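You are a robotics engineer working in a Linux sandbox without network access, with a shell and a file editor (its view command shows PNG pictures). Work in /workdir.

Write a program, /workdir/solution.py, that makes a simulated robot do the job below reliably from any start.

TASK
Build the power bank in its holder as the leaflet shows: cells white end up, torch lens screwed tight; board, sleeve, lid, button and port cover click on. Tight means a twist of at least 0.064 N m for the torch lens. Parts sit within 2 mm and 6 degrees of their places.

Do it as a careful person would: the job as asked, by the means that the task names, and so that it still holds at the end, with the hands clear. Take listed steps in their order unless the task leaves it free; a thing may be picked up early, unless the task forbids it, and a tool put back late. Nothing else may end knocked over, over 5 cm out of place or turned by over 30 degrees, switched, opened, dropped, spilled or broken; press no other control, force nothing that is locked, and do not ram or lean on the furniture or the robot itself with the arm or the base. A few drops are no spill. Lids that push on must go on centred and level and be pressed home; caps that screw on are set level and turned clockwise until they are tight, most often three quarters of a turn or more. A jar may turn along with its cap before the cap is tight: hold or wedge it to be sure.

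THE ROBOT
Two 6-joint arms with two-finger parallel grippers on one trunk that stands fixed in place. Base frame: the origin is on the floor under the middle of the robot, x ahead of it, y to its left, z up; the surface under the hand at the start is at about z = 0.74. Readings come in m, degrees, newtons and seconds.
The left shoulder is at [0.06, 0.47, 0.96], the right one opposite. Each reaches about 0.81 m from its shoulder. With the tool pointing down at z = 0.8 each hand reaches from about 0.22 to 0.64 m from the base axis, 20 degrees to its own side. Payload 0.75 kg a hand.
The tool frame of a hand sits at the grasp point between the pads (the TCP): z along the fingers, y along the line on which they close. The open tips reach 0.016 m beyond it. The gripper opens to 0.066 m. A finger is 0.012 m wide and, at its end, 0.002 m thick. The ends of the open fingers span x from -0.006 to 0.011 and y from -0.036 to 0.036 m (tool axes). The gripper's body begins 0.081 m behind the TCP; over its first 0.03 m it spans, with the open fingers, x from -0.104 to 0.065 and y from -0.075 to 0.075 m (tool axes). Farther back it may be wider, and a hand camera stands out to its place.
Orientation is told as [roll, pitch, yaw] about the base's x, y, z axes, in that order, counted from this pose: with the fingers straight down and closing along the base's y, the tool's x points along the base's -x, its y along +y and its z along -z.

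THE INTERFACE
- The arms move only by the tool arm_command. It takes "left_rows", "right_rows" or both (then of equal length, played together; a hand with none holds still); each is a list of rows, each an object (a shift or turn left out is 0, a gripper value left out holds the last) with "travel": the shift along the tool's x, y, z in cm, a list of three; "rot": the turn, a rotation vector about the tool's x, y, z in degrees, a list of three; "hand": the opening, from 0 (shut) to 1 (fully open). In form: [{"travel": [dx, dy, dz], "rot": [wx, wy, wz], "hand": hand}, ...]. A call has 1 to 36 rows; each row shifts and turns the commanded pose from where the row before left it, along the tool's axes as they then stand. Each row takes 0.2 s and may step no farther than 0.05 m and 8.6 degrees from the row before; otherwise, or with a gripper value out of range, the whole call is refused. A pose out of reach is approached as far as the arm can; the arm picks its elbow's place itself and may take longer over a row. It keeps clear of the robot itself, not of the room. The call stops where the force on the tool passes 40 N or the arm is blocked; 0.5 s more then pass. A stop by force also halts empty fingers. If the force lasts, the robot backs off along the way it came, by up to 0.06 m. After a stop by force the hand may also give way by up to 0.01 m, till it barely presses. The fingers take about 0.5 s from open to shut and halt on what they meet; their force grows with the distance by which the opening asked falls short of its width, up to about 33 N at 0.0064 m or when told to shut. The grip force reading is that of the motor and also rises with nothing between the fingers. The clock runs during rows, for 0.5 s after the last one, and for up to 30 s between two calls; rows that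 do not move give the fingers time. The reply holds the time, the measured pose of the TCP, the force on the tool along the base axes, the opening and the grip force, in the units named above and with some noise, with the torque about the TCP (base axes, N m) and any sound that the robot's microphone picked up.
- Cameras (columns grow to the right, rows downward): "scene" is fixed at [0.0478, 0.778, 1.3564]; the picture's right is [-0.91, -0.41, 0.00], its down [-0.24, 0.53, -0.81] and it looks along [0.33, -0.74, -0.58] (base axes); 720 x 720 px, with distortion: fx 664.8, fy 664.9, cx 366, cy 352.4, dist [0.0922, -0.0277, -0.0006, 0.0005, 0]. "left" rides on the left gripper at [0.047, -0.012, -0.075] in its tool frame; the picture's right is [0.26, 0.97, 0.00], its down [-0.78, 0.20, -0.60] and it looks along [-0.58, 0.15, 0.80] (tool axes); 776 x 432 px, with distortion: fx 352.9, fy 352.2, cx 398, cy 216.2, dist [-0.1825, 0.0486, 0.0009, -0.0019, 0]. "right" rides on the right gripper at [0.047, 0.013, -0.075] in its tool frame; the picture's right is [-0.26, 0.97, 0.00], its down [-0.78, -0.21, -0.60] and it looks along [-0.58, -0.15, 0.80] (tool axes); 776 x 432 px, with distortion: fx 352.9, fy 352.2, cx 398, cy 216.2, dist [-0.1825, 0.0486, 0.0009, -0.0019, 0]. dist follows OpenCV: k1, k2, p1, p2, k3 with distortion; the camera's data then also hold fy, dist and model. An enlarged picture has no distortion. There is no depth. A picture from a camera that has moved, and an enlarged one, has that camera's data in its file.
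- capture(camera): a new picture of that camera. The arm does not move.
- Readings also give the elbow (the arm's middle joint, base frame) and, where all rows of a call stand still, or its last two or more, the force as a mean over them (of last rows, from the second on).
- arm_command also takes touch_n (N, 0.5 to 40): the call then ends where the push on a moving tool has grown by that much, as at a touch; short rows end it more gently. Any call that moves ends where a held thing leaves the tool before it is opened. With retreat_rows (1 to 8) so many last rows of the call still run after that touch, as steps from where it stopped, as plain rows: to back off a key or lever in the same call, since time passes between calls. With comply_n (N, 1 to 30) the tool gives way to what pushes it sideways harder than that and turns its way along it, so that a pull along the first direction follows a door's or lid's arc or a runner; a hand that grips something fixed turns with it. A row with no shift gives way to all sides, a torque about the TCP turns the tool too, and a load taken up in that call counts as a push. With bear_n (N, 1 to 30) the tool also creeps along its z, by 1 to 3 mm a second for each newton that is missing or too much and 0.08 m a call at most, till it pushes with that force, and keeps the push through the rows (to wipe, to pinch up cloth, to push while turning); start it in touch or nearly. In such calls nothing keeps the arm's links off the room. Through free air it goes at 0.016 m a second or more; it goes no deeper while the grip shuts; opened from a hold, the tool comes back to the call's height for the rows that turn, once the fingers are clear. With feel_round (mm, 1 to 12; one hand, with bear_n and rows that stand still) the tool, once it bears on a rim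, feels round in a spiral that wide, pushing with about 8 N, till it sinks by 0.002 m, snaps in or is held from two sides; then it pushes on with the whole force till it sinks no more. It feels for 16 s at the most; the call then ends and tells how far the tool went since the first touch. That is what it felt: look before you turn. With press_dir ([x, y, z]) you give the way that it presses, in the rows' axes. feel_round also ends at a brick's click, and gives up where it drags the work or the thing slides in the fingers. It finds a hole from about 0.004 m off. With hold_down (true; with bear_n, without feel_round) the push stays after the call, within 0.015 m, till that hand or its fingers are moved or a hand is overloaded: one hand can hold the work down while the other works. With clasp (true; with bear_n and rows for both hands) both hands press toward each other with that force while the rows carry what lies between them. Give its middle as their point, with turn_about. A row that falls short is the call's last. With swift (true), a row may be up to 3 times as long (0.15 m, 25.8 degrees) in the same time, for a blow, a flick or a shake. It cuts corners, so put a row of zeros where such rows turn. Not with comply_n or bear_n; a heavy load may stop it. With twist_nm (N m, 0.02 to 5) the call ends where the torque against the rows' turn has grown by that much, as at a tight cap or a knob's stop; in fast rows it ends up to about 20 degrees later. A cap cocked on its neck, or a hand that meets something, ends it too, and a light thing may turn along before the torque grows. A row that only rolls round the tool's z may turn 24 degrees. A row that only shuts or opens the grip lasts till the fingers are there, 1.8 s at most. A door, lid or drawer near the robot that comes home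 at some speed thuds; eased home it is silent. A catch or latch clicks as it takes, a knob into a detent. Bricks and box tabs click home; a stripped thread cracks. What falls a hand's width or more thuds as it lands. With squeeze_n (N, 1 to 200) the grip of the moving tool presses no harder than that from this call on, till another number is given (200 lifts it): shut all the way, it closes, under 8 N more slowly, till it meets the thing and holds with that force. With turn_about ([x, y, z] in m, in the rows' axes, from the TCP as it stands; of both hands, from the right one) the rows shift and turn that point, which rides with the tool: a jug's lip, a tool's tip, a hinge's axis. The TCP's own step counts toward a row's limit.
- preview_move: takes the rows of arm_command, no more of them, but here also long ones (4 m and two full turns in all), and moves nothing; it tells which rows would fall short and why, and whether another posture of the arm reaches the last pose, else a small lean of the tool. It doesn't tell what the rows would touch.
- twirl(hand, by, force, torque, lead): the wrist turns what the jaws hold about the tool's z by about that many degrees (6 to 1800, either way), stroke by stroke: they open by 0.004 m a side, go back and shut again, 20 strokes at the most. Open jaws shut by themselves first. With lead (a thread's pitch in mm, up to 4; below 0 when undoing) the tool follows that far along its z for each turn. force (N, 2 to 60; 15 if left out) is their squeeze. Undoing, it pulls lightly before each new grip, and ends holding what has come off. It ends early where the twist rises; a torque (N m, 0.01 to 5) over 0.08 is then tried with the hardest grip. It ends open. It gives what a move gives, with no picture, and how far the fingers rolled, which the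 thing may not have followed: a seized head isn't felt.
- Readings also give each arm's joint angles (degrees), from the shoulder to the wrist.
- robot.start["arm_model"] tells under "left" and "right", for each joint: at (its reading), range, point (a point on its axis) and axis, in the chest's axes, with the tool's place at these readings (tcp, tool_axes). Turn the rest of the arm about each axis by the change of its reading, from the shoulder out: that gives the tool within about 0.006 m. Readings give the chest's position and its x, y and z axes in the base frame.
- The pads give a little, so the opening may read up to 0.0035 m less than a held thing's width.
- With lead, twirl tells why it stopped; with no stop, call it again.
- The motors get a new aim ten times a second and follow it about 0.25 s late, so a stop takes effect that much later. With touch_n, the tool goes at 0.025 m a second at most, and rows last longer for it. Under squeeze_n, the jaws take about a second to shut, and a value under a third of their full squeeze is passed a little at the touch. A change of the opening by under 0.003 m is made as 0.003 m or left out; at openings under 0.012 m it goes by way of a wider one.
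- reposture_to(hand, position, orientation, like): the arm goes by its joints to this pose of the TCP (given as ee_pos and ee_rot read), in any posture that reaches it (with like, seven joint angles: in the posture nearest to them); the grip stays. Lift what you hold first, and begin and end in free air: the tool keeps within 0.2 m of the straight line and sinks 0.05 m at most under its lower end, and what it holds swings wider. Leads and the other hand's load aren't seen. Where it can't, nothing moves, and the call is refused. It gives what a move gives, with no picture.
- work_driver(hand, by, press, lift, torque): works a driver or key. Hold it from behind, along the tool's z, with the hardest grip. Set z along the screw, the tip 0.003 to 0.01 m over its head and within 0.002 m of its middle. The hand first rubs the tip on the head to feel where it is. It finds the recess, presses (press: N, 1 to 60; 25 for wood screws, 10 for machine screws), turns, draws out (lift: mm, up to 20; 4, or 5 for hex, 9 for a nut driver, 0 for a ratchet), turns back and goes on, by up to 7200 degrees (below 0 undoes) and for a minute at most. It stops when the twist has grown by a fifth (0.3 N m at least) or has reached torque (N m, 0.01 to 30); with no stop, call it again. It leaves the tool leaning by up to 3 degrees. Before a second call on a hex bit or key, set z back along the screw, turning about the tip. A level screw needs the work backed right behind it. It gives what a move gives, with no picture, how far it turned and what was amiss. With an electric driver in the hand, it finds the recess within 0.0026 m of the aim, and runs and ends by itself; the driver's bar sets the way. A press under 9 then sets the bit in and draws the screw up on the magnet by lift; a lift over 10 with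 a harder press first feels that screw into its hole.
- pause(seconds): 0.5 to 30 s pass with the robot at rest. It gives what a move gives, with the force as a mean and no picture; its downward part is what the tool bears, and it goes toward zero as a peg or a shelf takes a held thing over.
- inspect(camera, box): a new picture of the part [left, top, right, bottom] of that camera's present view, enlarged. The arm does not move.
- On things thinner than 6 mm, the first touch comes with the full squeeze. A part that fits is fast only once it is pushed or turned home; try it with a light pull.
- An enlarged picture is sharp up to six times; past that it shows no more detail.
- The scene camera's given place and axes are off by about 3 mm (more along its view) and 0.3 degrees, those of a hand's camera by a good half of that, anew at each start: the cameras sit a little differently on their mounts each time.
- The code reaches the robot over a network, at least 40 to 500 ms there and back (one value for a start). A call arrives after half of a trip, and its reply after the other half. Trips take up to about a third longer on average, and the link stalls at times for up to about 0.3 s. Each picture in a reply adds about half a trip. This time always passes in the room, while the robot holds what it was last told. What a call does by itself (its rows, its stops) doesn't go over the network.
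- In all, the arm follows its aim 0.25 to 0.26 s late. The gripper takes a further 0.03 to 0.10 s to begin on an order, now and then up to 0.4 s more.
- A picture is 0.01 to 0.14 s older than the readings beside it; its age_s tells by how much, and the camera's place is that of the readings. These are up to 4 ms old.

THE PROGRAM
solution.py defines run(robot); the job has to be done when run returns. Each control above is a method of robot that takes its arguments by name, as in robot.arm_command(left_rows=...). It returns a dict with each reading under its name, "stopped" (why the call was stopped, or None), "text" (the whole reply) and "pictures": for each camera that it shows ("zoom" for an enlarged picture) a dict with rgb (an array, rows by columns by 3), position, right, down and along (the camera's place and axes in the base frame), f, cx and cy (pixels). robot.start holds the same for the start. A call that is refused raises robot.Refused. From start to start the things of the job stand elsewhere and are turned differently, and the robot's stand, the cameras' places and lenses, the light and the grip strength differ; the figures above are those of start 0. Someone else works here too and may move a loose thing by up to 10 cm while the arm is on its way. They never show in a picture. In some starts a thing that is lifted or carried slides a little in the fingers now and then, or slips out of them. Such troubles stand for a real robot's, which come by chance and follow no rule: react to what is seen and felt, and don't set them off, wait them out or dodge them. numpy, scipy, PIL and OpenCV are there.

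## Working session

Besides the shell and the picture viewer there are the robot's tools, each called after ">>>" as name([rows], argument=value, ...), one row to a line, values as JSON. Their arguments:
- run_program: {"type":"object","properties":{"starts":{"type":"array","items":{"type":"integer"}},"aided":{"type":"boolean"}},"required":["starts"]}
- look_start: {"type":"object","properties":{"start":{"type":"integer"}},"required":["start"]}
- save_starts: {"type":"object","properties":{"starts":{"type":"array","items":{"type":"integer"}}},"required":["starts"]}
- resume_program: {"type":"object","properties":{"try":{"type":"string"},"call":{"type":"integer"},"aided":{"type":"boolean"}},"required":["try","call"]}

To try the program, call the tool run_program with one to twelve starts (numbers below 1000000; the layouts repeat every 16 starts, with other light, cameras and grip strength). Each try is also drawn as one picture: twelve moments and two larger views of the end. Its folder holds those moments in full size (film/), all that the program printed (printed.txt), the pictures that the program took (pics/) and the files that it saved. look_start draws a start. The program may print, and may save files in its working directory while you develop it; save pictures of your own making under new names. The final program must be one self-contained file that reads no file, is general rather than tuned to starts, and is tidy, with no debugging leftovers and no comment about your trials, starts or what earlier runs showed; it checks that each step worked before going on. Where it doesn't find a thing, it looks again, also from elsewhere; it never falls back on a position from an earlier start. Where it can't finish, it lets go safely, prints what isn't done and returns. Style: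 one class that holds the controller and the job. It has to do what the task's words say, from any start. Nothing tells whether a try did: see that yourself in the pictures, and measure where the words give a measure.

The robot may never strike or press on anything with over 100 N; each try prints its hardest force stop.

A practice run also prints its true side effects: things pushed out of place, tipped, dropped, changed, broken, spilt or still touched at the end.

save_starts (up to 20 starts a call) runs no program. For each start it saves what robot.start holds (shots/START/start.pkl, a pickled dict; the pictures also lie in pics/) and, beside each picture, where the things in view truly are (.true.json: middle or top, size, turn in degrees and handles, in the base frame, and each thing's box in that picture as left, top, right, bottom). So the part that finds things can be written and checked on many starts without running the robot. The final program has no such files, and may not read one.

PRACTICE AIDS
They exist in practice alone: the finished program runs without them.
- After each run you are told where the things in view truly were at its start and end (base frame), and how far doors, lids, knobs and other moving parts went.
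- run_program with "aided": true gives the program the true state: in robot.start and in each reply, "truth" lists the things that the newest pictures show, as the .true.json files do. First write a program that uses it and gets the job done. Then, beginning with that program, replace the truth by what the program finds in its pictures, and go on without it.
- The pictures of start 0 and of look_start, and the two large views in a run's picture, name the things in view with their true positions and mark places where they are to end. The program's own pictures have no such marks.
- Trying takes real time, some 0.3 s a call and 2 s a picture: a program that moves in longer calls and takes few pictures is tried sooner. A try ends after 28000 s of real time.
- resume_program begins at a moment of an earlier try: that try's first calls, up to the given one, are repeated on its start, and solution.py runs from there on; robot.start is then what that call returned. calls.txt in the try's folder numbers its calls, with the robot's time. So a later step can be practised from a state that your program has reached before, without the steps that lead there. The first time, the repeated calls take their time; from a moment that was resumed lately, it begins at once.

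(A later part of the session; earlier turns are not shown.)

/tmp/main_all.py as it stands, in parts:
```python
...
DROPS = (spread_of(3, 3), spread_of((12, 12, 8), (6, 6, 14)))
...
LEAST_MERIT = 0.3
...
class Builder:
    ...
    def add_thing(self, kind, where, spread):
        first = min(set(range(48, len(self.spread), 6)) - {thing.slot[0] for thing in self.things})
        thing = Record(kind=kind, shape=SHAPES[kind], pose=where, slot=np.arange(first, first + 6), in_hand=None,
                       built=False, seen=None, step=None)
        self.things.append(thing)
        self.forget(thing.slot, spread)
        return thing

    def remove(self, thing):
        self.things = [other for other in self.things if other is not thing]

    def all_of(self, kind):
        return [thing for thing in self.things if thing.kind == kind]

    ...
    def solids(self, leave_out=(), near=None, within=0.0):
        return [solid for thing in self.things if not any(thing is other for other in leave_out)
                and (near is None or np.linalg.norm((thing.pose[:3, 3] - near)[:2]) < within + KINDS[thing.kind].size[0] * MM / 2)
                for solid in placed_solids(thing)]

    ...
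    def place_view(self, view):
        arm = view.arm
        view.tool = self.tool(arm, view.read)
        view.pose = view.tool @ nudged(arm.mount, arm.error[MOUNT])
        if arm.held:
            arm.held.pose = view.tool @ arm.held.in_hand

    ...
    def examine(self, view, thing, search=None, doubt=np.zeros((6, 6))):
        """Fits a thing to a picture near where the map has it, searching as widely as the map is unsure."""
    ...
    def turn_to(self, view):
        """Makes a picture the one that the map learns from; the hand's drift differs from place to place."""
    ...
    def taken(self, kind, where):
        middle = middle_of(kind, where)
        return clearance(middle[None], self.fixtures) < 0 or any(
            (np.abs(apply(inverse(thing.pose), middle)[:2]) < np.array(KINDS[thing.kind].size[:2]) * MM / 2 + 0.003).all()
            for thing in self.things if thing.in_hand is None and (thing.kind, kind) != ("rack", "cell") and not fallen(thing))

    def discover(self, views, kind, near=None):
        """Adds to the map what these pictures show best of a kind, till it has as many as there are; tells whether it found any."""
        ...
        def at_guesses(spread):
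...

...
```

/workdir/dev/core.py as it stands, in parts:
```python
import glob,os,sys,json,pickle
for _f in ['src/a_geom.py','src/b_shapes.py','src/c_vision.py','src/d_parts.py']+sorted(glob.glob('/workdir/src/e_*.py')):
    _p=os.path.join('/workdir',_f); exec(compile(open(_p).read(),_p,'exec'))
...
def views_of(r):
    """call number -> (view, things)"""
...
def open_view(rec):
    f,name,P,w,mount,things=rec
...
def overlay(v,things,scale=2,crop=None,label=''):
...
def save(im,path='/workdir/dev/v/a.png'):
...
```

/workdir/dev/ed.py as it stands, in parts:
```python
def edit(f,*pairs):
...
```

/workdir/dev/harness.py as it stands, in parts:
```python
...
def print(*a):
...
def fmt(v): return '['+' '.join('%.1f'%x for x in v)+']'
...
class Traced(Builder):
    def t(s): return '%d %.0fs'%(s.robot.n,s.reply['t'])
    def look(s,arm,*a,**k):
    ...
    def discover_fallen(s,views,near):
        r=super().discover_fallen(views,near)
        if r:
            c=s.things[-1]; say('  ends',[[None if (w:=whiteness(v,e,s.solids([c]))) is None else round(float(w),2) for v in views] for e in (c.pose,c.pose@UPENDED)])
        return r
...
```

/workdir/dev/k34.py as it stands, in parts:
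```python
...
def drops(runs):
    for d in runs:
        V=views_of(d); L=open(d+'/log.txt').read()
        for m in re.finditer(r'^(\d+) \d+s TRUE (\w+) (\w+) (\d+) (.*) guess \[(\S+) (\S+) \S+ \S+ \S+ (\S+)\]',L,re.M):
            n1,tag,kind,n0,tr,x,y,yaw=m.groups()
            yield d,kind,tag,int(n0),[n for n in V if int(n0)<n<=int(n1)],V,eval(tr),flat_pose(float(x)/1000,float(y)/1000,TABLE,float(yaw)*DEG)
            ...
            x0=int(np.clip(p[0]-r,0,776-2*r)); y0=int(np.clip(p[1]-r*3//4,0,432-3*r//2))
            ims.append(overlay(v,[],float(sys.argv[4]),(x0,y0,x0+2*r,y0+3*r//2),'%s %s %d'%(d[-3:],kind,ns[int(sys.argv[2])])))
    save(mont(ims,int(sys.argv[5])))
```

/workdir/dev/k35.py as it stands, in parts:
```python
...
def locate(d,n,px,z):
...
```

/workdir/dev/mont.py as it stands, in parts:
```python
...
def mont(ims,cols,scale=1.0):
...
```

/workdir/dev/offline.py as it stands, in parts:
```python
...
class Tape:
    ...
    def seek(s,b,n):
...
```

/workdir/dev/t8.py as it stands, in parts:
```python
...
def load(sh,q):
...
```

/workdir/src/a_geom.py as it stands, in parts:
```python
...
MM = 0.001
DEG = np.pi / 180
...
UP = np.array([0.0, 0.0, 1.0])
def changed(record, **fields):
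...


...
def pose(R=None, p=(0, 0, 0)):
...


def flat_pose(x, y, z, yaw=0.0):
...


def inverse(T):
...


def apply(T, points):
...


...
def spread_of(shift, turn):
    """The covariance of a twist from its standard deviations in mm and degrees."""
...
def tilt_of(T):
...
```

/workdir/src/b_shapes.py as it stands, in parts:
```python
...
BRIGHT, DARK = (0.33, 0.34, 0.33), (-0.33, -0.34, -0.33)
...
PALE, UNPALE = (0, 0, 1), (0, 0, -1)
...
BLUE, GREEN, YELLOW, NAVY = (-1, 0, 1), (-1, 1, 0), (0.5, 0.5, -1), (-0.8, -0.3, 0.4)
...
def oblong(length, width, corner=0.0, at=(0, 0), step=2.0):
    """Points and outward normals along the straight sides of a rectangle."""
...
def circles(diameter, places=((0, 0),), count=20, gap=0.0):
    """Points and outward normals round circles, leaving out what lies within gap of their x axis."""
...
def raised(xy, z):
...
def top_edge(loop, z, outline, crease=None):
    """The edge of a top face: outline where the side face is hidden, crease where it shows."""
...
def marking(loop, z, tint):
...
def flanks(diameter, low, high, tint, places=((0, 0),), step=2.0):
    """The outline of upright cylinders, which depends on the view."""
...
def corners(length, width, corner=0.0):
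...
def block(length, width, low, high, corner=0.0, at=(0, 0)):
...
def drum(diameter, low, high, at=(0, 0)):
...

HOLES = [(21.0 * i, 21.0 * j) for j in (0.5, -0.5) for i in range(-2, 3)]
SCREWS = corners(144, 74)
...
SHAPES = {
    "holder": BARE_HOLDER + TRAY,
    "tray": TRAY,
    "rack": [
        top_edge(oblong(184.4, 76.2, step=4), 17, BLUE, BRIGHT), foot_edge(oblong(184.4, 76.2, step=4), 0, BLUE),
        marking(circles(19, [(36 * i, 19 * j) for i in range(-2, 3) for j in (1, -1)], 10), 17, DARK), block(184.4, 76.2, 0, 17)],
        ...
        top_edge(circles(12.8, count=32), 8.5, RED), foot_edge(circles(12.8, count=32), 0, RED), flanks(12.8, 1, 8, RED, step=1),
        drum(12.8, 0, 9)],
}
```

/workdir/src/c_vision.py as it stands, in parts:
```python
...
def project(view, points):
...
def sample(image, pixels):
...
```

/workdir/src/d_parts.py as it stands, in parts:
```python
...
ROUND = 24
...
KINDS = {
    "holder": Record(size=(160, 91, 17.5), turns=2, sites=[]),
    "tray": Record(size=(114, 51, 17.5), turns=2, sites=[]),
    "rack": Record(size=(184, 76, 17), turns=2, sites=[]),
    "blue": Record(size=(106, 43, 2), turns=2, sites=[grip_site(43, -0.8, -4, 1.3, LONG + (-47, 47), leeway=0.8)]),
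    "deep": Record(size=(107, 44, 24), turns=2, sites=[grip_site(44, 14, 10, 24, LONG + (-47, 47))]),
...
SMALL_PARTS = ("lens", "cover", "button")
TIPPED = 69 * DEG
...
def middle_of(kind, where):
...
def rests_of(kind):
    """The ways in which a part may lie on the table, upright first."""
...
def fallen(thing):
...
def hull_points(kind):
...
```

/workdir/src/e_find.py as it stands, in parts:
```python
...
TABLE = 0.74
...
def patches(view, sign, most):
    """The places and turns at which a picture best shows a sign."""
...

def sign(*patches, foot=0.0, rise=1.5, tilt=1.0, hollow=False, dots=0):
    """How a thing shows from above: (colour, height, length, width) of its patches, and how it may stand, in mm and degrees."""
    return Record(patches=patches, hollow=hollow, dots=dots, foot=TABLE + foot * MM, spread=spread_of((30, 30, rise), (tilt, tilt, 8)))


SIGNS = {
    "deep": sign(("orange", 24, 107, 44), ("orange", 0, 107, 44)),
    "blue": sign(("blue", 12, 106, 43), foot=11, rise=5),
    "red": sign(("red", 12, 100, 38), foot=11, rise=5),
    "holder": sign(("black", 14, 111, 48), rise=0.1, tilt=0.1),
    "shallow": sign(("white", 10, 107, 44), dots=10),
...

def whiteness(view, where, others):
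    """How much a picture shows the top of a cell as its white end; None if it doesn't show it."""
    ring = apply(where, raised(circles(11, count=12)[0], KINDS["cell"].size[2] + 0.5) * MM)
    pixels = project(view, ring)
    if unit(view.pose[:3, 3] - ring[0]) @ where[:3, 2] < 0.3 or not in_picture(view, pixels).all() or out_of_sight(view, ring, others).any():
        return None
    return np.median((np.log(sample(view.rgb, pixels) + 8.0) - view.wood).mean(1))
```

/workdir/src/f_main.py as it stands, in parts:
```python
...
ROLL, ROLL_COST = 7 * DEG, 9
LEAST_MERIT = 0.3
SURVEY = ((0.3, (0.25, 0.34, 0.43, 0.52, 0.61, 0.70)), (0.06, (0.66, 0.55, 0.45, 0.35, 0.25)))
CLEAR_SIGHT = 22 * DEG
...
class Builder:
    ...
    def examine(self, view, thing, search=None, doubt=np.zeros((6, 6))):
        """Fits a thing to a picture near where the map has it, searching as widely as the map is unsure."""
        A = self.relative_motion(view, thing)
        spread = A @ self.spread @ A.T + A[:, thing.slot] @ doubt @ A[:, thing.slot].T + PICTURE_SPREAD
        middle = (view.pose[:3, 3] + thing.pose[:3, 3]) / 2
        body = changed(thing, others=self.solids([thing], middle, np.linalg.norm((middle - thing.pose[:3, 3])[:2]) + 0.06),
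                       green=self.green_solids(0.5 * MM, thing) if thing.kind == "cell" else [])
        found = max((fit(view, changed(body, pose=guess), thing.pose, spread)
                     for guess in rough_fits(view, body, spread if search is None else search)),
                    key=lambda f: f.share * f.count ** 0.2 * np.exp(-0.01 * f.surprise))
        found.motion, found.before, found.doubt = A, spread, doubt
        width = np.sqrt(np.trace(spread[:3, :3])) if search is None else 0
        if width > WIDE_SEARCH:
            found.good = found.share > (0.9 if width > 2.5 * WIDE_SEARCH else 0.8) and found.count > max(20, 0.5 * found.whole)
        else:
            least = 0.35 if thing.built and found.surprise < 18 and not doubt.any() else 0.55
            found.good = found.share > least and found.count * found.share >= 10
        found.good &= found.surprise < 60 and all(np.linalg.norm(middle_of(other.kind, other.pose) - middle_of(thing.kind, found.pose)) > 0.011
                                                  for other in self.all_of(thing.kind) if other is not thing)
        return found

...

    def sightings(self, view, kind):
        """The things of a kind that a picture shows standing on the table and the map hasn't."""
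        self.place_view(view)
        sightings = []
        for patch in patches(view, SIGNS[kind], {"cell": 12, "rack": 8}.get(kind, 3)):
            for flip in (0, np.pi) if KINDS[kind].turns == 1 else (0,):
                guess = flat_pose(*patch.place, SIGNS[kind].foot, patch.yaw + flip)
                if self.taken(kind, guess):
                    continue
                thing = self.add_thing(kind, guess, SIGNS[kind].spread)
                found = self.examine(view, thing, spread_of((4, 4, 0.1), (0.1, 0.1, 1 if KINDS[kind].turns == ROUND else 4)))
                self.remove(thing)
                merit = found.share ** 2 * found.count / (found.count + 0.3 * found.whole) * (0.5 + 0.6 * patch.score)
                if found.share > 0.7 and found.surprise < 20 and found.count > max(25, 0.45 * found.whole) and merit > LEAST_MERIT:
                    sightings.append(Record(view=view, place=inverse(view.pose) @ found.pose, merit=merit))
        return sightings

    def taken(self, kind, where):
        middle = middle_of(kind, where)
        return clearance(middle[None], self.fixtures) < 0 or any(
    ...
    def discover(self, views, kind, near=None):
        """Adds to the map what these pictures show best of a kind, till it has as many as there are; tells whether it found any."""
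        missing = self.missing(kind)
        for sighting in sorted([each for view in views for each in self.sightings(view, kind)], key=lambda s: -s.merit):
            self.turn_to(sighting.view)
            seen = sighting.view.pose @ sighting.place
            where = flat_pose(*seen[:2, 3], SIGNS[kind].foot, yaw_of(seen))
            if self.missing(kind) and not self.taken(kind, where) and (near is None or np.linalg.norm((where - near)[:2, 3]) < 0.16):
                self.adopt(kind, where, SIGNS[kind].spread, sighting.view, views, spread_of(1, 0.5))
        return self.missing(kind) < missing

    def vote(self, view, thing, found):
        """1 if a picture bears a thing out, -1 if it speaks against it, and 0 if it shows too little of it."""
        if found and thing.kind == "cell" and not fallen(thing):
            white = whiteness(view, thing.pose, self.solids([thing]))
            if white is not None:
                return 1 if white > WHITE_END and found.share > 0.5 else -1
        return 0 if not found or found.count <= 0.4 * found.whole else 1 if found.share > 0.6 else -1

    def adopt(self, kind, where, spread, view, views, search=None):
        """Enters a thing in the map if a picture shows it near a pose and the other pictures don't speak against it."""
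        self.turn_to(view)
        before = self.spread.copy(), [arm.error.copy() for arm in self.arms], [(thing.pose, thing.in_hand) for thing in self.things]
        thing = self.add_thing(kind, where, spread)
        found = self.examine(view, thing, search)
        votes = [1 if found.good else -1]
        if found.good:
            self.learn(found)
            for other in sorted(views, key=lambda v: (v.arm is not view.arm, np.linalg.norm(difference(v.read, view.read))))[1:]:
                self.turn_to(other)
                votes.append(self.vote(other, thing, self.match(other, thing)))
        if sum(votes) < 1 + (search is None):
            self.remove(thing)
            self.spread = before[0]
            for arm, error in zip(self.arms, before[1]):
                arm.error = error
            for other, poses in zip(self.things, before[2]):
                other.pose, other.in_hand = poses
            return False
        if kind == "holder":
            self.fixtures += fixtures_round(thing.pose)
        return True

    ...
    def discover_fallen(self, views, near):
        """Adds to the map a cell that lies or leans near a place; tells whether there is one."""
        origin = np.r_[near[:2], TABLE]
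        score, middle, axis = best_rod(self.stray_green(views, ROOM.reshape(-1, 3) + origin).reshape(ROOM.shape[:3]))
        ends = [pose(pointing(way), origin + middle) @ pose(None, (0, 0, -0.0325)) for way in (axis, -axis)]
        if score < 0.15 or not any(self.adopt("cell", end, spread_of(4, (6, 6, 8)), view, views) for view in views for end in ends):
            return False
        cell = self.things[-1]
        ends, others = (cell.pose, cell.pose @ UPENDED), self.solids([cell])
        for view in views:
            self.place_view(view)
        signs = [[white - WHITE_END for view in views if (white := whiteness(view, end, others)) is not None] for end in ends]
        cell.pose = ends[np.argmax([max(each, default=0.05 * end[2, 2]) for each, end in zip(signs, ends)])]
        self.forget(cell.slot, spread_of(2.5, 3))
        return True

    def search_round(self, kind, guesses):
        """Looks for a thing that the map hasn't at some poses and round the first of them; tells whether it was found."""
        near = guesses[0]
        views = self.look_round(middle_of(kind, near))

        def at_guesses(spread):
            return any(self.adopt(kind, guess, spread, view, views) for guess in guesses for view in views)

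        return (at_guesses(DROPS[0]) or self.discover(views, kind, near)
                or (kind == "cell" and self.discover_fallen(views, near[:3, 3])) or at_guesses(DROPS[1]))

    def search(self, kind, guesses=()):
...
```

View /workdir/dev/v/a.png

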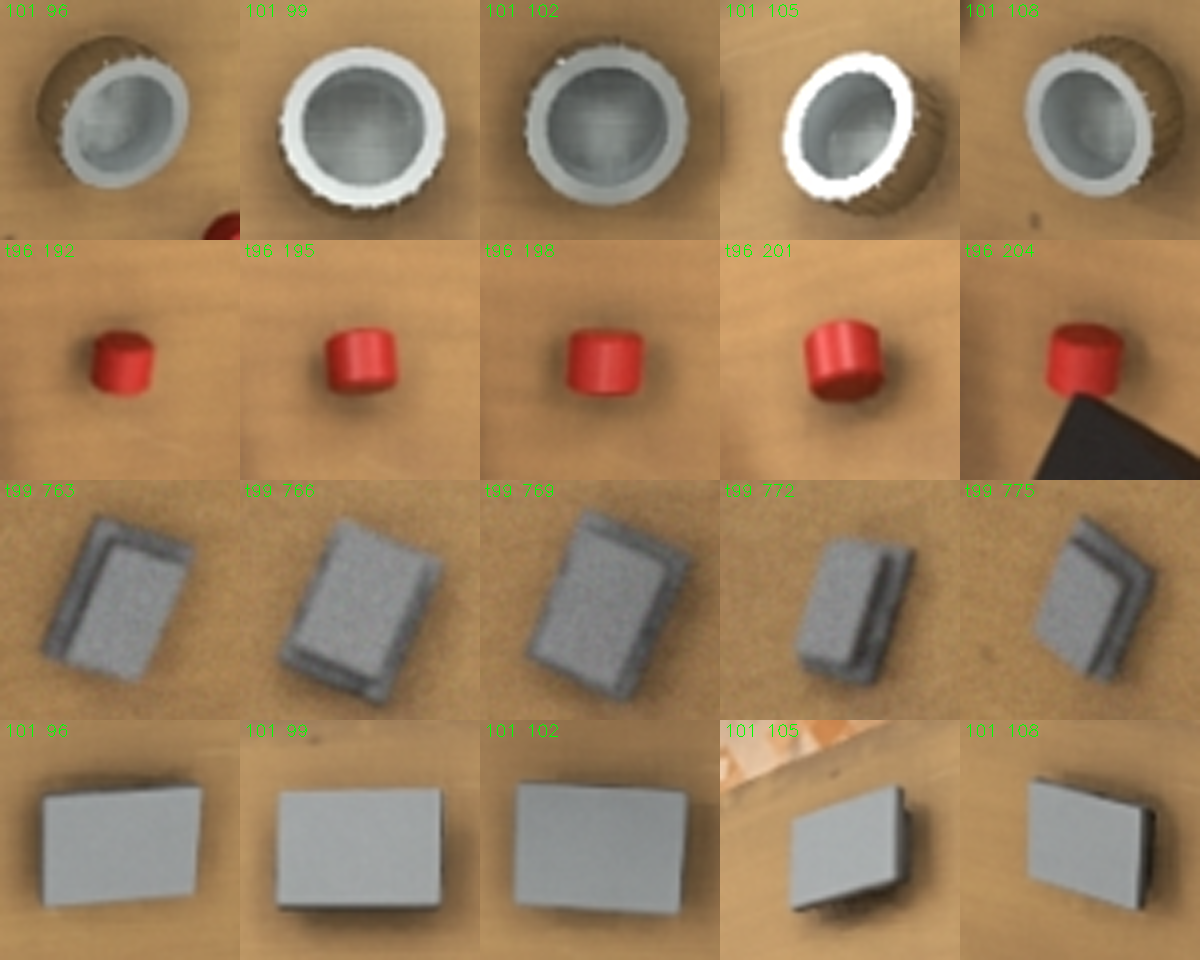

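```bash
cd /workdir; for s in 101 102 98 99; do echo == $s; sed -n '/PLAN forced/,/TRUE forced\|TROUBLE/p' runs/033_start$s/log.txt | cut -c1-150 | head -24; done
```

```text
== 101
192 379s PLAN forced red right 48.0 [371.8 -195.9 802.3] axis [-0.47  0.81 -0.36]
196 390s look r red:12/1.00/1 
198 392s look r red:172/0.96/1 
200 394s look r red:197/0.94/1 
201 396s steer 1 [-0.8 -0.1 0.3 -0.1 0.3 0.2]
202 397s attach red width 10.9 30.7
204 398s look r red:136/0.89/4 hand[0.6 0.6 -0.3 -0.4 -0.2 0.1]
208 408s look r red:139/0.88/0 hand[0.6 0.6 -0.3 -0.4 -0.2 0.1]
210 410s look r red:139/0.88/1 hand[0.6 0.6 -0.3 -0.4 -0.2 0.1]
    f 211 [-3.4 -0.5 -1.3 0.1 -0.3 -179.9] F [-1.4 -2.6 1.8]
212 412s look r red:139/0.88/0 hand[0.6 0.6 -0.3 -0.4 -0.2 0.1]
213 414s steer 1 [-0.6 0.1 -0.6 -0.3 0.0 0.2]
    f 214 [-0.1 -0.4 -0.2 0.2 -0.3 180.0] F [0.0 0.4 0.5]
216 416s look r red?:119/0.38/13 
218 418s look r red?:125/0.10/11 
   the red isn't where it should be
222 426s look r  
225 434s look r  
228 441s look r  
231 448s look r  
234 455s look r  
234 455s TRUE forced red 219 ([0.365, -0.171, 0.745], 106.0, 180, [0.74, 0.75]) guess [369.5 -191.8 740.0 0.0 0.0 -60.0]
== 102
164 328s PLAN forced shallow right 48.0 [299.1 -344.6 805.9] axis [ 0.    0.93 -0.36]
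167 337s look r shallow:71/1.00/1 
169 339s look r shallow:255/1.00/2 
171 341s look r shallow:333/0.98/2 
172 343s steer 1 [-0.8 -1.4 0.3 -0.4 0.3 -0.0]
173 344s attach shallow width 43.2 33.4
175 346s look r shallow:324/0.92/2 hand[0.6 -0.2 -0.7 0.1 -0.1 -0.1]
178 354s look r shallow?:323/0.25/3 hand[0.6 -0.2 -0.7 0.1 -0.1 -0.1]
180 357s look r shallow?:324/0.27/2 hand[0.6 -0.2 -0.7 0.1 -0.1 -0.1]
182 358s look r shallow?:323/0.27/3 hand[0.6 -0.2 -0.7 0.1 -0.1 -0.1]
   the shallow isn't where it should be
186 370s look r shallow:323/0.97/1 hand[0.6 -0.2 -0.7 0.1 -0.1 -0.1]
188 372s look r shallow:324/0.97/2 hand[0.6 -0.2 -0.7 0.1 -0.1 -0.1]
190 373s look r shallow:324/0.96/2 hand[0.6 -0.2 -0.7 0.1 -0.1 -0.1]
    f 191 [1.6 0.5 0.1 0.1 0.2 0.1] F [0.6 -0.7 12.4]
    f 192 [1.6 2.5 -0.0 -0.0 0.2 -0.4] F [4.4 1.2 13.0]
194 378s look r shallow:284/1.00/1 
194 378s REL shallow [0.8 -0.2 -0.3 0.0 -0.1 0.0] 
198 388s look r  
201 395s look r  
204 403s look r  
207 408s look r  
210 414s look r  
210 414s TRUE forced shallow 195 ([0.305, -0.296, 0.746], 1.0, 0, [0.74, 0.751]) guess [299.1 -339.5 740.0 0.0 0.0 -90.0]
== 98
225 484s PLAN forced deep right 48.0 [399.2 -311.6 810.5] axis [ 0.81 -0.47 -0.36]
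231 504s look r deep:136/0.99/2 
233 506s look r deep:290/0.94/1 
235 508s look r deep:366/0.80/3 
236 511s steer 1 [-1.3 -0.3 1.2 -0.0 0.4 -0.2]
237 513s attach deep width 42.8 33.0
239 514s look r deep:363/0.71/4 hand[-1.0 0.5 -0.2 -0.2 -0.0 0.0]
243 525s look r shallow?:31/0.00/0 deep?:360/0.37/20 hand[-1.0 0.5 -0.2 -0.2 -0.0 0.0]
245 528s look r shallow?:92/0.11/0 deep?:361/0.36/17 hand[-1.0 0.5 -0.2 -0.2 -0.0 0.0]
247 530s look r shallow?:85/0.05/0 deep?:361/0.35/19 hand[-1.0 0.5 -0.2 -0.2 -0.0 0.0]
   the deep isn't where it should be
252 544s look r deep:370/0.60/10 hand[-3.8 0.5 -2.0 -0.1 1.4 0.2]
254 548s look r deep:373/0.71/7 hand[-6.7 0.2 -1.3 -0.1 1.9 0.2]
256 550s look r deep:375/0.75/7 hand[-6.7 0.2 -1.3 -0.1 1.9 0.2]
    f 257 [0.1 -0.7 0.9 0.0 -0.2 -0.1] F [-0.8 -2.3 6.2]
    f 258 [0.2 -0.7 1.1 0.1 -0.2 -0.2] F [0.2 -1.4 0.5]
260 556s look r deep:328/0.87/0 
260 556s REL deep [0.3 -0.0 0.0 -0.0 0.1 -0.2] 
264 565s look r shallow?:350/0.17/6 
267 572s look r holder?:40/0.38/0 shallow?:243/0.08/0 
271 584s look r shallow?:305/0.13/1 
274 590s look r shallow?:216/0.08/0 
277 597s look r shallow?:350/0.12/1 
277 597s TRUE forced deep 261 ([0.247, 0.067, 0.752], -45.0, 0, [0.74, 0.764]) guess [408.9 -317.2 740.0 0.0 0.0 150.0]
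== 99
219 508s PLAN forced deep left 48.0 [290.8 196.7 810.5] axis [ 0.   -0.93 -0.36]
223 523s look l deep:143/0.63/1 
225 526s look l deep:322/0.78/1 
227 528s look l cell?:44/0.18/9 deep:339/0.79/5 
239 553s steer 12 [-1.8 6.3 -20.7 5.0 1.0 1.2] [-2.2 6.3 -20.5 4.8 1.3 1.1]
TROUBLE deep the fingers don't get round the deep
```

```bash
cd /workdir; cat dev/h1.py | head -50; echo ------; cat dev/offline.py | head -50; ls runs/033_start96/ | head -30; ls runs/03[12]_*/ck_round* runs/030_*/ck_round* | wc -l
```

```text
import sys; sys.path.insert(0,'/workdir/dev')
from offline import *
def restore(d,name):
    n,state,reply=pickle.load(open(d+'/ck_%s.pkl'%name,'rb'))
    t=Tape(d); b=Builder.__new__(Builder); b.__dict__.update(state); b.robot=t; b.reply=reply
    for th in b.things: th.shape=SHAPES[th.kind]
    b.snapped=False
    return n,t,b
if __name__=='__main__':
  ims=[]
  for s in sys.argv[1:]:
    d='runs/028_start'+s; n,t,b=restore(d,'blue'); h=b.all_of('holder')[0]
    for k in [k for k in t.V if k>n][:2]:
        arm=t.seek(b,k); v=b.look(arm); print(s,k,h.seen and (h.seen.count,round(h.seen.share,2),round(h.seen.surprise),fmt(h.seen.twist*U6)))
    e=outline(v,h,b.solids([h])); c=e.pixels.mean(0).astype(int); x0=int(np.clip(c[0]-130,0,776-260)); y0=int(np.clip(c[1]-108,0,432-216))
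    ims.append(overlay(v,[h],3,(x0,y0,x0+260,y0+216),s))
  save(mont(ims,2))
------
import sys; sys.path.insert(0,'/workdir/dev')
from core import *
NAMES={'blue contact plate':'blue','deep cell frame':'deep','round cell':'cell','shallow cell frame':'shallow','red contact plate':'red','charger board':'board','power bank sleeve':'sleeve','power bank lid':'lid'}
def truth(start):
    T=[]
    for f in glob.glob('/workdir/shots/%d/pics/*.true.json'%(start%16)):
        d=json.load(open(f)); d=d['things'] if isinstance(d,dict) and 'things' in d else d
        for t in d:
            if t['name'] in NAMES and not any(np.linalg.norm(np.array(t['centre'])-u['centre'])<0.003 for u in T): T.append(t)
    return [(NAMES[t['name']],flat_pose(*t['centre'][:2],t['foot_top_z'][0],t['yaw']*DEG)) for t in T]
class Tape:
    """plays back the pictures of a run"""
    Refused=ValueError
    def __init__(s,d):
        s.d=d; s.tape=loadall(d+'/tape.pkl'); s.start=s.tape[0][3]; s.V=views_of(d); s.n=0
    def seek(s,b,n):
        s.n=n; b.reply=[t[3] for t in s.tape if t[0]<n and t[1]!='capture'][-1]
        return [a for a in b.arms if a.name==s.V[n][1]][0]
    def capture(s,camera): return dict(pictures={camera:load_pic(s.V[s.n][0])})
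calls.txt
ck_round101.pkl
ck_round128.pkl
ck_round157.pkl
ck_round189.pkl
ck_round73.pkl
film
film.png
log.txt
pics
printed.txt
solution.py
tape.pkl
views.pkl
70ls: cannot access 'runs/030_*/ck_round*': No such file or directory
```

```bash
cd /workdir; cat > /tmp/a.py <<'E'
import sys; sys.path.insert(0,'/workdir/dev')
from k35 import *
from h1 import restore
def tone(v,wood,pts):
    l=np.log(sample(v.rgb,project(v,pts))+8.0)-wood; return np.median(np.c_[l.mean(1),-np.diff(l,axis=1)],axis=0)
def wood_of(d,name):
    n,st,r=pickle.load(open(sorted(glob.glob(d+'/ck_*.pkl'))[0],'rb')); return [a.wood for a in st['arms'] if a.name==name][0]
ring=lambda dia,z: raised(circles(dia,count=12)[0],z)*MM
d='runs/033_start101'; V=views_of(d); L=locate(d,102,(482,123),0.752)
for n in [96,99,102,105,108]:
    v,_=open_view(V[n]); w=wood_of(d,v.name); print('flipped lens',tone(v,w,L+ring(11,0)),tone(v,w,L+ring(23,0)))
for d in sorted(glob.glob('runs/032_*')+glob.glob('runs/031_*')):
    V=views_of(d); out=[]
    for n in list(V)[:60]:
        th=[t for t in V[n][5] if t[0]=='lens' and t[2]]
        if th and len(out)<8:
            v,_=open_view(V[n]); out.append(tone(v,wood_of(d,v.name),apply(th[0][1],ring(11,12)))[0])
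    print(d[-3:],np.array(out))
for d,ns,c,yaw in (('runs/033_start96',(131,134,137,141,144),(0.325,-0.192,0.791),0),('runs/033_start98',(154,157,160,163,166),(0.318,-0.282,0.797),0),('runs/033_start99',(150,153,157,160,162),(0.413,-0.303,0.791),0)):
    V=views_of(d)
    for n in ns:
        n=min(V,key=lambda m:abs(m-n)); v,_=open_view(V[n]); print('sleeve',tone(v,wood_of(d,v.name),np.array(c)+ring(40,0)))
E
python3 /tmp/a.py
```

```text
flipped lens [-0.19 -0.27 -0.38] [ 0.14 -0.24 -0.37]
flipped lens [-0.13 -0.26 -0.37] [ 0.46 -0.25 -0.38]
flipped lens [-0.23 -0.27 -0.37] [ 0.12 -0.25 -0.36]
flipped lens [-0.08 -0.27 -0.38] [ 0.62 -0.23 -0.39]
flipped lens [-0.23 -0.27 -0.37] [ 0.26 -0.24 -0.37]
t80 []
t81 []
t82 []
t83 []
t84 [0.39]
t85 [0.57]
t86 []
t87 [0.7  0.67 0.7  0.69 0.66 0.52 0.51 0.48]
t88 [0.59 0.58 0.54 0.57 0.67]
t89 []
t90 [0.45 0.5  0.4  0.42]
t91 [0.58]
100 [0.43]
101 []
102 []
103 [0.68 0.7  0.62 0.65 0.66 0.6 ]
104 [0.61 0.55 0.64 0.64 0.64 0.65 0.65 0.59]
105 []
106 [0.55 0.47 0.54]
107 [0.62]
t96 []
t97 []
t98 []
t99 [0.61 0.53 0.58 0.46 0.58 0.45]
sleeve [-0.27 -0.63 -0.85]
sleeve [-0.53 -0.65 -0.84]
sleeve [-0.38 -0.64 -0.83]
sleeve [-0.11 -0.64 -0.86]
sleeve [-0.28 -0.64 -0.86]
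sleeve [-0.23 -0.61 -0.84]
sleeve [-0.56 -0.63 -0.83]
sleeve [-0.21 -0.66 -0.87]
sleeve [-0.36 -0.66 -0.87]
sleeve [-0.6  -0.62 -0.84]
sleeve [-0.06 -0.62 -0.82]
sleeve [-0.16 -0.65 -0.84]
sleeve [-0.59 -0.65 -0.84]
sleeve [-0.28 -0.65 -0.86]
sleeve [-0.49 -0.64 -0.85]
```

```bash
cd /workdir; cat > /tmp/e.py <<'E'
import sys; sys.path.insert(0,'/workdir/dev'); from ed import edit
edit('b_shapes',
('''HOLES = [(21.0''','''def underside(edge):
    """An edge that is told as if it were on top, mirrored downward."""
    return changed(edge, **{name: getattr(edge, name) * (1, 1, -1) for name in ("point", "out", "face", "other")})


def ribs(length, width, heights, thick):
    """Dark level stripes on both long sides."""
    x, side, z, way = np.reshape(np.meshgrid(np.linspace(-length / 2, length / 2, 12), (1, -1), heights, (1, -1)), (4, -1))
    out = np.outer(way, UP)
    return Record(kind="edge", point=np.c_[x, side * width / 2, z + way * thick / 2] * MM, out=out, face=np.outer(side, (0, 1, 0)),
                  other=out, tints=(DARK, DARK))


HOLES = [(21.0'''),
('''        drum(12.8, 0, 9)],
}
''','''        drum(12.8, 0, 9)],
}
OVERTURNED = {
    "sleeve": [
        top_edge(oblong(114.4, 51.4, 3), 81.8, BLUE, DARK), underside(top_edge(oblong(114.4, 51.4, 3), 0, BLUE, DARK)),
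        flanks(6, 3, 79, BLUE, corners(114.4, 51.4, 3)), ribs(80, 51.4, (12, 16, 20), 1.4), block(114.4, 51.4, 0, 81.8, 3)],
    "lens": SHAPES["lens"] + [underside(top_edge(circles(27.1, count=40), 0, PALE, PALE)), underside(marking(circles(19.5, count=32), 0, DARK))],
    "cover": SHAPES["cover"] + [underside(top_edge(oblong(24.2, 16.2, step=1), 0, PALE, BRIGHT)), block(24.2, 16.2, 0, 5.2)],
}
'''))
edit('e_find',
('''def sign(*patches, foot=0.0, rise=1.5, tilt=1.0, hollow=False, dots=0):
    """How a thing shows from above: (colour, height, length, width) of its patches, and how it may stand, in mm and degrees."""
    return Record(patches=patches, hollow=hollow, dots=dots, foot=TABLE + foot * MM, spread=spread_of((30, 30, rise), (tilt, tilt, 8)))
''','''def sign(*patches, foot=0.0, rise=1.5, tilt=1.0, turn=8, hollow=False, dots=0, rest=np.eye(4)):
    """How a thing shows from above: (colour, height, length, width) of its patches, and how it may stand, in mm and degrees."""
    return Record(patches=patches, hollow=hollow, dots=dots, foot=TABLE + foot * MM, rest=rest, turn=turn,
                  spread=spread_of((30, 30, rise), (tilt, tilt, turn)))


def lying_signs(kind):
    """How a dropped part shows in each of the ways in which it may lie, perhaps propped on something."""
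    for rest in rests_of(kind):
        if tilt_of(rest) == 0:
            yield changed(SIGNS[kind], spread=SIGNS[kind].spread + spread_of((0, 0, 5), (6, 6, 0)))
        elif not np.isclose(tilt_of(rest), TIPPED):
            length, width, height = np.round(np.ptp(apply(rest, hull_points(kind)), axis=0) / MM)
            colour = {"sleeve": "blue", "lens": "grey"}.get(kind, SIGNS[kind].patches[0][0])
            yield sign((colour, height, length, width), foot=1, rise=5, tilt=6, turn=max(8, 600 / length) if length != width else 8, rest=rest)
'''),
('''def whiteness(view, where, others):
    """How much a picture shows the top of a cell as its white end; None if it doesn't show it."""
    ring = apply(where, raised(circles(11, count=12)[0], KINDS["cell"].size[2] + 0.5) * MM)
''','''def whiteness(view, kind, where, others):
    """How white a picture shows the top of a cell or of the lens; None if it doesn't show it."""
    ring = apply(where, raised(circles(11, count=12)[0], KINDS[kind].size[2] + 0.5) * MM)
'''))
edit('f_main',
('''        body = changed(thing, others=self.solids([thing], middle, np.linalg.norm((middle - thing.pose[:3, 3])[:2]) + 0.06),
''','''        body = changed(thing, shape=OVERTURNED.get(thing.kind, thing.shape) if tilt_of(thing.pose) > 45 * DEG else thing.shape,
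                       others=self.solids([thing], middle, np.linalg.norm((middle - thing.pose[:3, 3])[:2]) + 0.06),
'''),
('''    def sightings(self, view, kind):
        """The things of a kind that a picture shows standing on the table and the map hasn't."""
        self.place_view(view)
        sightings = []
        for patch in patches(view, SIGNS[kind], {"cell": 12, "rack": 8}.get(kind, 3)):
            for flip in (0, np.pi) if KINDS[kind].turns == 1 else (0,):
                guess = flat_pose(*patch.place, SIGNS[kind].foot, patch.yaw + flip)
                if self.taken(kind, guess):
                    continue
                thing = self.add_thing(kind, guess, SIGNS[kind].spread)
                found = self.examine(view, thing, spread_of((4, 4, 0.1), (0.1, 0.1, 1 if KINDS[kind].turns == ROUND else 4)))
                self.remove(thing)
                merit = found.share ** 2 * found.count / (found.count + 0.3 * found.whole) * (0.5 + 0.6 * patch.score)
                if found.share > 0.7 and found.surprise < 20 and found.count > max(25, 0.45 * found.whole) and merit > LEAST_MERIT:
                    sightings.append(Record(view=view, place=inverse(view.pose) @ found.pose, merit=merit))
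        return sightings
''','''    def sightings(self, views, kind, sign):
        """The things of a kind that pictures show on the table by a sign and the map hasn't, the clearest first."""
        sightings, on_side = [], abs(sign.rest[2, 2]) < 0.5
        search = spread_of((4, 4, 0.1), (0.1, 0.1, 1 if KINDS[kind].turns == ROUND and not on_side else sign.turn / 2))
        for view in views:
            self.place_view(view)
            for patch in patches(view, sign, {"cell": 12, "rack": 8}.get(kind, 3)):
                for flip in (0, np.pi) if KINDS[kind].turns == 1 or on_side else (0,):
                    guess = flat_pose(*patch.place, sign.foot, patch.yaw + flip) @ sign.rest
                    if self.taken(kind, guess):
                        continue
                    thing = self.add_thing(kind, guess, sign.spread)
                    found = self.examine(view, thing, search)
                    self.remove(thing)
                    merit = found.share ** 2 * found.count / (found.count + 0.3 * found.whole) * (0.5 + 0.6 * patch.score)
                    if found.share > 0.7 and found.surprise < 20 and found.count > max(25, 0.45 * found.whole) and merit > LEAST_MERIT:
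                        sightings.append(Record(view=view, place=inverse(view.pose) @ found.pose, merit=merit))
        return sorted(sightings, key=lambda sighting: -sighting.merit)
'''),
('''        for sighting in sorted([each for view in views for each in self.sightings(view, kind)], key=lambda s: -s.merit):
''','''        for sighting in self.sightings(views, kind, SIGNS[kind]):
'''),
('''        if found and thing.kind == "cell" and not fallen(thing):
            white = whiteness(view, thing.pose, self.solids([thing]))
''','''        if found and thing.kind in ("cell", "lens") and not fallen(thing):
            white = whiteness(view, thing.kind, thing.pose, self.solids([thing]))
'''),
('''    def adopt(self, kind''','''    def snapshot(self):
        return self.spread.copy(), [arm.error.copy() for arm in self.arms], [(thing, thing.pose, thing.in_hand) for thing in self.things]

    def restore(self, snapshot):
        spread, errors, things = snapshot
        self.spread, self.things = spread.copy(), [thing for thing, _, _ in things]
        for arm, error in zip(self.arms, errors):
            arm.error = error.copy()
        for thing, where, in_hand in things:
            thing.pose, thing.in_hand = where, in_hand

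    def adopt(self, kind'''),
('''        before = self.spread.copy(), [arm.error.copy() for arm in self.arms], [(thing.pose, thing.in_hand) for thing in self.things]
''','''        before = self.snapshot()
'''),
('''            self.remove(thing)
            self.spread = before[0]
            for arm, error in zip(self.arms, before[1]):
                arm.error = error
            for other, poses in zip(self.things, before[2]):
                other.pose, other.in_hand = poses
            return False
''','''            self.restore(before)
            return False
'''),
('whiteness(view, end, others)','whiteness(view, "cell", end, others)'),
('''    def search_round(self''','''    def support(self, views, thing):
        """The edge points of a thing that the pictures bear out, less twice those that they don't; an upright thing is favoured."""
        fits = []
        for view in views:
            self.turn_to(view)
            fits.append(self.examine(view, thing))
        return sum(found.count * (3 * found.share - 2) for found in fits) * (1 + 0.2 * (tilt_of(thing.pose) < 45 * DEG))

    def discover_lying(self, views, kind):
        """Enters a dropped part in the map in whichever way of lying the pictures bear out best; tells whether there is one."""
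        trials = []
        for part in self.all_of(kind):
            trials.append((self.support(views, part), self.snapshot()))
            self.remove(part)
        blank = self.snapshot()
        for sign in lying_signs(kind):
            for sighting in self.sightings(views, kind, sign)[:4]:
                self.turn_to(sighting.view)
                if self.adopt(kind, sighting.view.pose @ sighting.place, sign.spread, sighting.view, views, spread_of(1, 0.5)):
                    if (support := self.support(views, self.things[-1])) > LEAST_SUPPORT:
                        trials.append((support, self.snapshot()))
                    self.restore(blank)
        if trials:
            self.restore(max(trials, key=lambda trial: trial[0])[1])
        return bool(trials)

    def search_round(self'''),
('''        return (at_guesses(DROPS[0]) or self.discover(views, kind, near)
                or (kind == "cell" and self.discover_fallen(views, near[:3, 3])) or at_guesses(DROPS[1]))
''','''        found = at_guesses(DROPS[0]) or self.discover(views, kind, near)
        if kind == "cell":
            found = found or self.discover_fallen(views, near[:3, 3])
        elif kind in SMALL_PARTS or not found:
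            found = self.discover_lying(views, kind)
        return found or at_guesses(DROPS[1])
'''),
('LEAST_MERIT = 0.3\n','LEAST_MERIT, LEAST_SUPPORT = 0.3, 60\n'))
edit('dev/harness.py',('whiteness(v,e,','whiteness(v,"cell",e,'))
E
python3 /tmp/e.py
cat > dev/r1.py <<'E'
import sys,re,time; sys.path.insert(0,'/workdir/dev')
from h1 import *
def cases(pats):
    for d in sorted(sum((glob.glob('runs/'+p) for p in pats),[])):
        L=open(d+'/log.txt').read()
        for m in re.finditer(r'^(\d+) \d+s TRUE (\w+) (\w+) (\d+) (.*) guess \[(\S+) (\S+) \S+ \S+ \S+ (\S+)\]',L,re.M):
            n1,tag,kind,n0,tr,x,y,yaw=m.groups()
            yield d,kind,int(n0),flat_pose(float(x)/1000,float(y)/1000,TABLE,float(yaw)*DEG),tr
        for m in re.finditer(r'^(\d+) \d+s ROUND (\w+) \[([^\]]*)\]( axis)?.*?^\d+ \d+s ((?:NOT )?FOUND[^\n]*)',L,re.M|re.S):
            n0,kind,p,ax,res=m.groups(); p=list(map(float,p.split()))
            if kind!='cell': yield d,kind,int(n0),flat_pose(*np.array(p[:3])/1000,0 if ax else p[5]*DEG),res
def prepare(d,n0):
    n,t,b=restore(d,'round%d'%n0); b.views=[]; b.watched=[]
    for a in b.arms: a.__dict__.setdefault('width',0)
    def look_round(place):
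        for k in [k for k in t.V if k>n][:5]: b.views.append(b.look(t.seek(b,k))); b.views[-1].n=k
        return b.views
    b.look_round=look_round; return b
def shot(b,kind,label,where=None):
    p=b.all_of(kind); T=p[0].pose if p else where; r=int(30+KINDS[kind].size[0]*1.0); ims=[]
    for v in b.views:
        b.place_view(v); c=project(v,middle_of(kind,T)).astype(int); x0=int(np.clip(c[0]-r,0,776-2*r)); y0=int(np.clip(c[1]-r,0,432-2*r))
        ims.append(cv2.resize(overlay(v,[changed(q,shape=OVERTURNED.get(kind,q.shape) if tilt_of(q.pose)>0.8 else q.shape) for q in p],300/2/r,(x0,y0,x0+2*r,y0+2*r),label),(300,300)))
    return ims
if __name__=='__main__':
    ims=[]; K=os.environ.get('K','').split(); VB=os.environ.get('V')
    for d,kind,n0,g,tr in cases(sys.argv[1:]):
        if K and kind not in K: continue
        if not os.path.exists(d+'/ck_round%d.pkl'%n0): continue
        b=prepare(d,n0); sup=b.support; notes=[]
        def support(views,th):
            s=sup(views,th); notes.append('%.0f/%.0f:%.0f'%(tilt_of(th.pose)/DEG,np.arctan2(th.pose[1,2],th.pose[0,2])/DEG,s) if tilt_of(th.pose)>0.8 else '%.0f:%.0f'%(tilt_of(th.pose)/DEG,s)); return s
        b.support=support
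        c0=time.process_time(); ok=b.search_round(kind,[g]); T=b.things[-1].pose
        print(d[5:].replace('start',''),kind,n0,'->',(fmt(middle_of(kind,T)*1000),round(tilt_of(T)/DEG)) if ok else None,'| was',tr[:52],'| %.0fs'%(time.process_time()-c0),' '.join(notes) if VB else '',flush=True)
        ims+=shot(b,kind,'%s %s %d'%(d[-3:],kind,n0),g)
    save(mont(ims[:30],5))
E
V=1 K=sleeve python3 dev/r1.py '033_*' '031_start81'
```

```text
Traceback (most recent call last):
  File "/workdir/dev/r1.py", line 34, in <module>
    c0=time.process_time(); ok=b.search_round(kind,[g]); T=b.things[-1].pose
                               ~~~~~~~~~~~~~~^^^^^^^^^^
  File "/tmp/main_all.py", line 474, in search_round
    views = self.look_round(middle_of(kind, near))
  File "/workdir/dev/r1.py", line 16, in look_round
    for k in [k for k in t.V if k>n][:5]: b.views.append(b.look(t.seek(b,k))); b.views[-1].n=k
                                                         ~~~~~~^^^^^^^^^^^^^
  File "/tmp/main_all.py", line 277, in look
    thing.seen = self.match(view, thing, any(thing is other for other in self.watched))
                 ~~~~~~~~~~^^^^^^^^^^^^^^^^^^^^^^^^^^^^^^^^^^^^^^^^^^^^^^^^^^^^^^^^^^^^
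  File "/tmp/main_all.py", line 244, in match
    view.arm.shaken &= thing is not view.arm.held
    ^^^^^^^^^^^^^^^
AttributeError: 'types.SimpleNamespace' object has no attribute 'shaken'
```

View /workdir/dev/v/a.png

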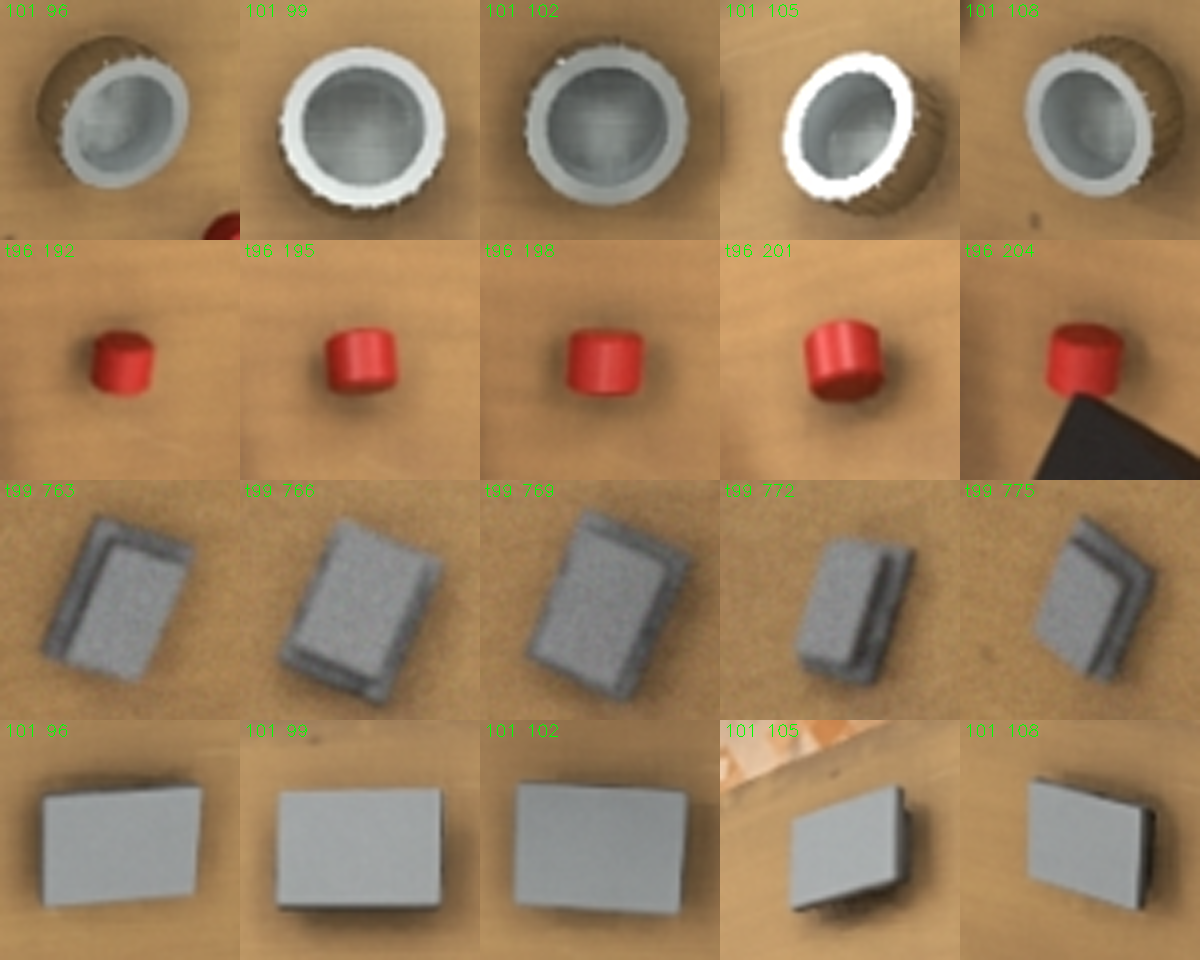

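```bash
cd /workdir; sed -i "s/    for th in b.things: th.shape=SHAPES\[th.kind\]/    for a in b.arms: a.__dict__.setdefault('shaken',False); a.__dict__.setdefault('width',0)/" dev/h1.py; V=1 K=sleeve python3 dev/r1.py '033_*' '031_start81'
```

```text
031_81 sleeve 695 -> ('[405.1 -349.3 766.0]', 91) | was NOT FOUND  cpu 4 | 8s 91/10:1392 91/10:1413 91/10:1392 91/10:1394
033_96 sleeve 128 -> ('[320.9 -193.4 766.8]', 91) | was ([0.325, -0.192, 0.766], -28.0, 90, [0.74, 0.791]) | 9s 91/-118:967 91/-118:957 91/-118:957 91/-118:960
033_98 sleeve 150 -> None | was ([0.318, -0.282, 0.772], -107.0, 80, [0.74, 0.805]) | 8s 
033_99 sleeve 147 -> ('[412.6 -297.6 765.4]', 91) | was ([0.413, -0.303, 0.766], -93.0, 90, [0.74, 0.791]) | 9s 91/178:864 91/178:922 91/178:940 91/178:885
```

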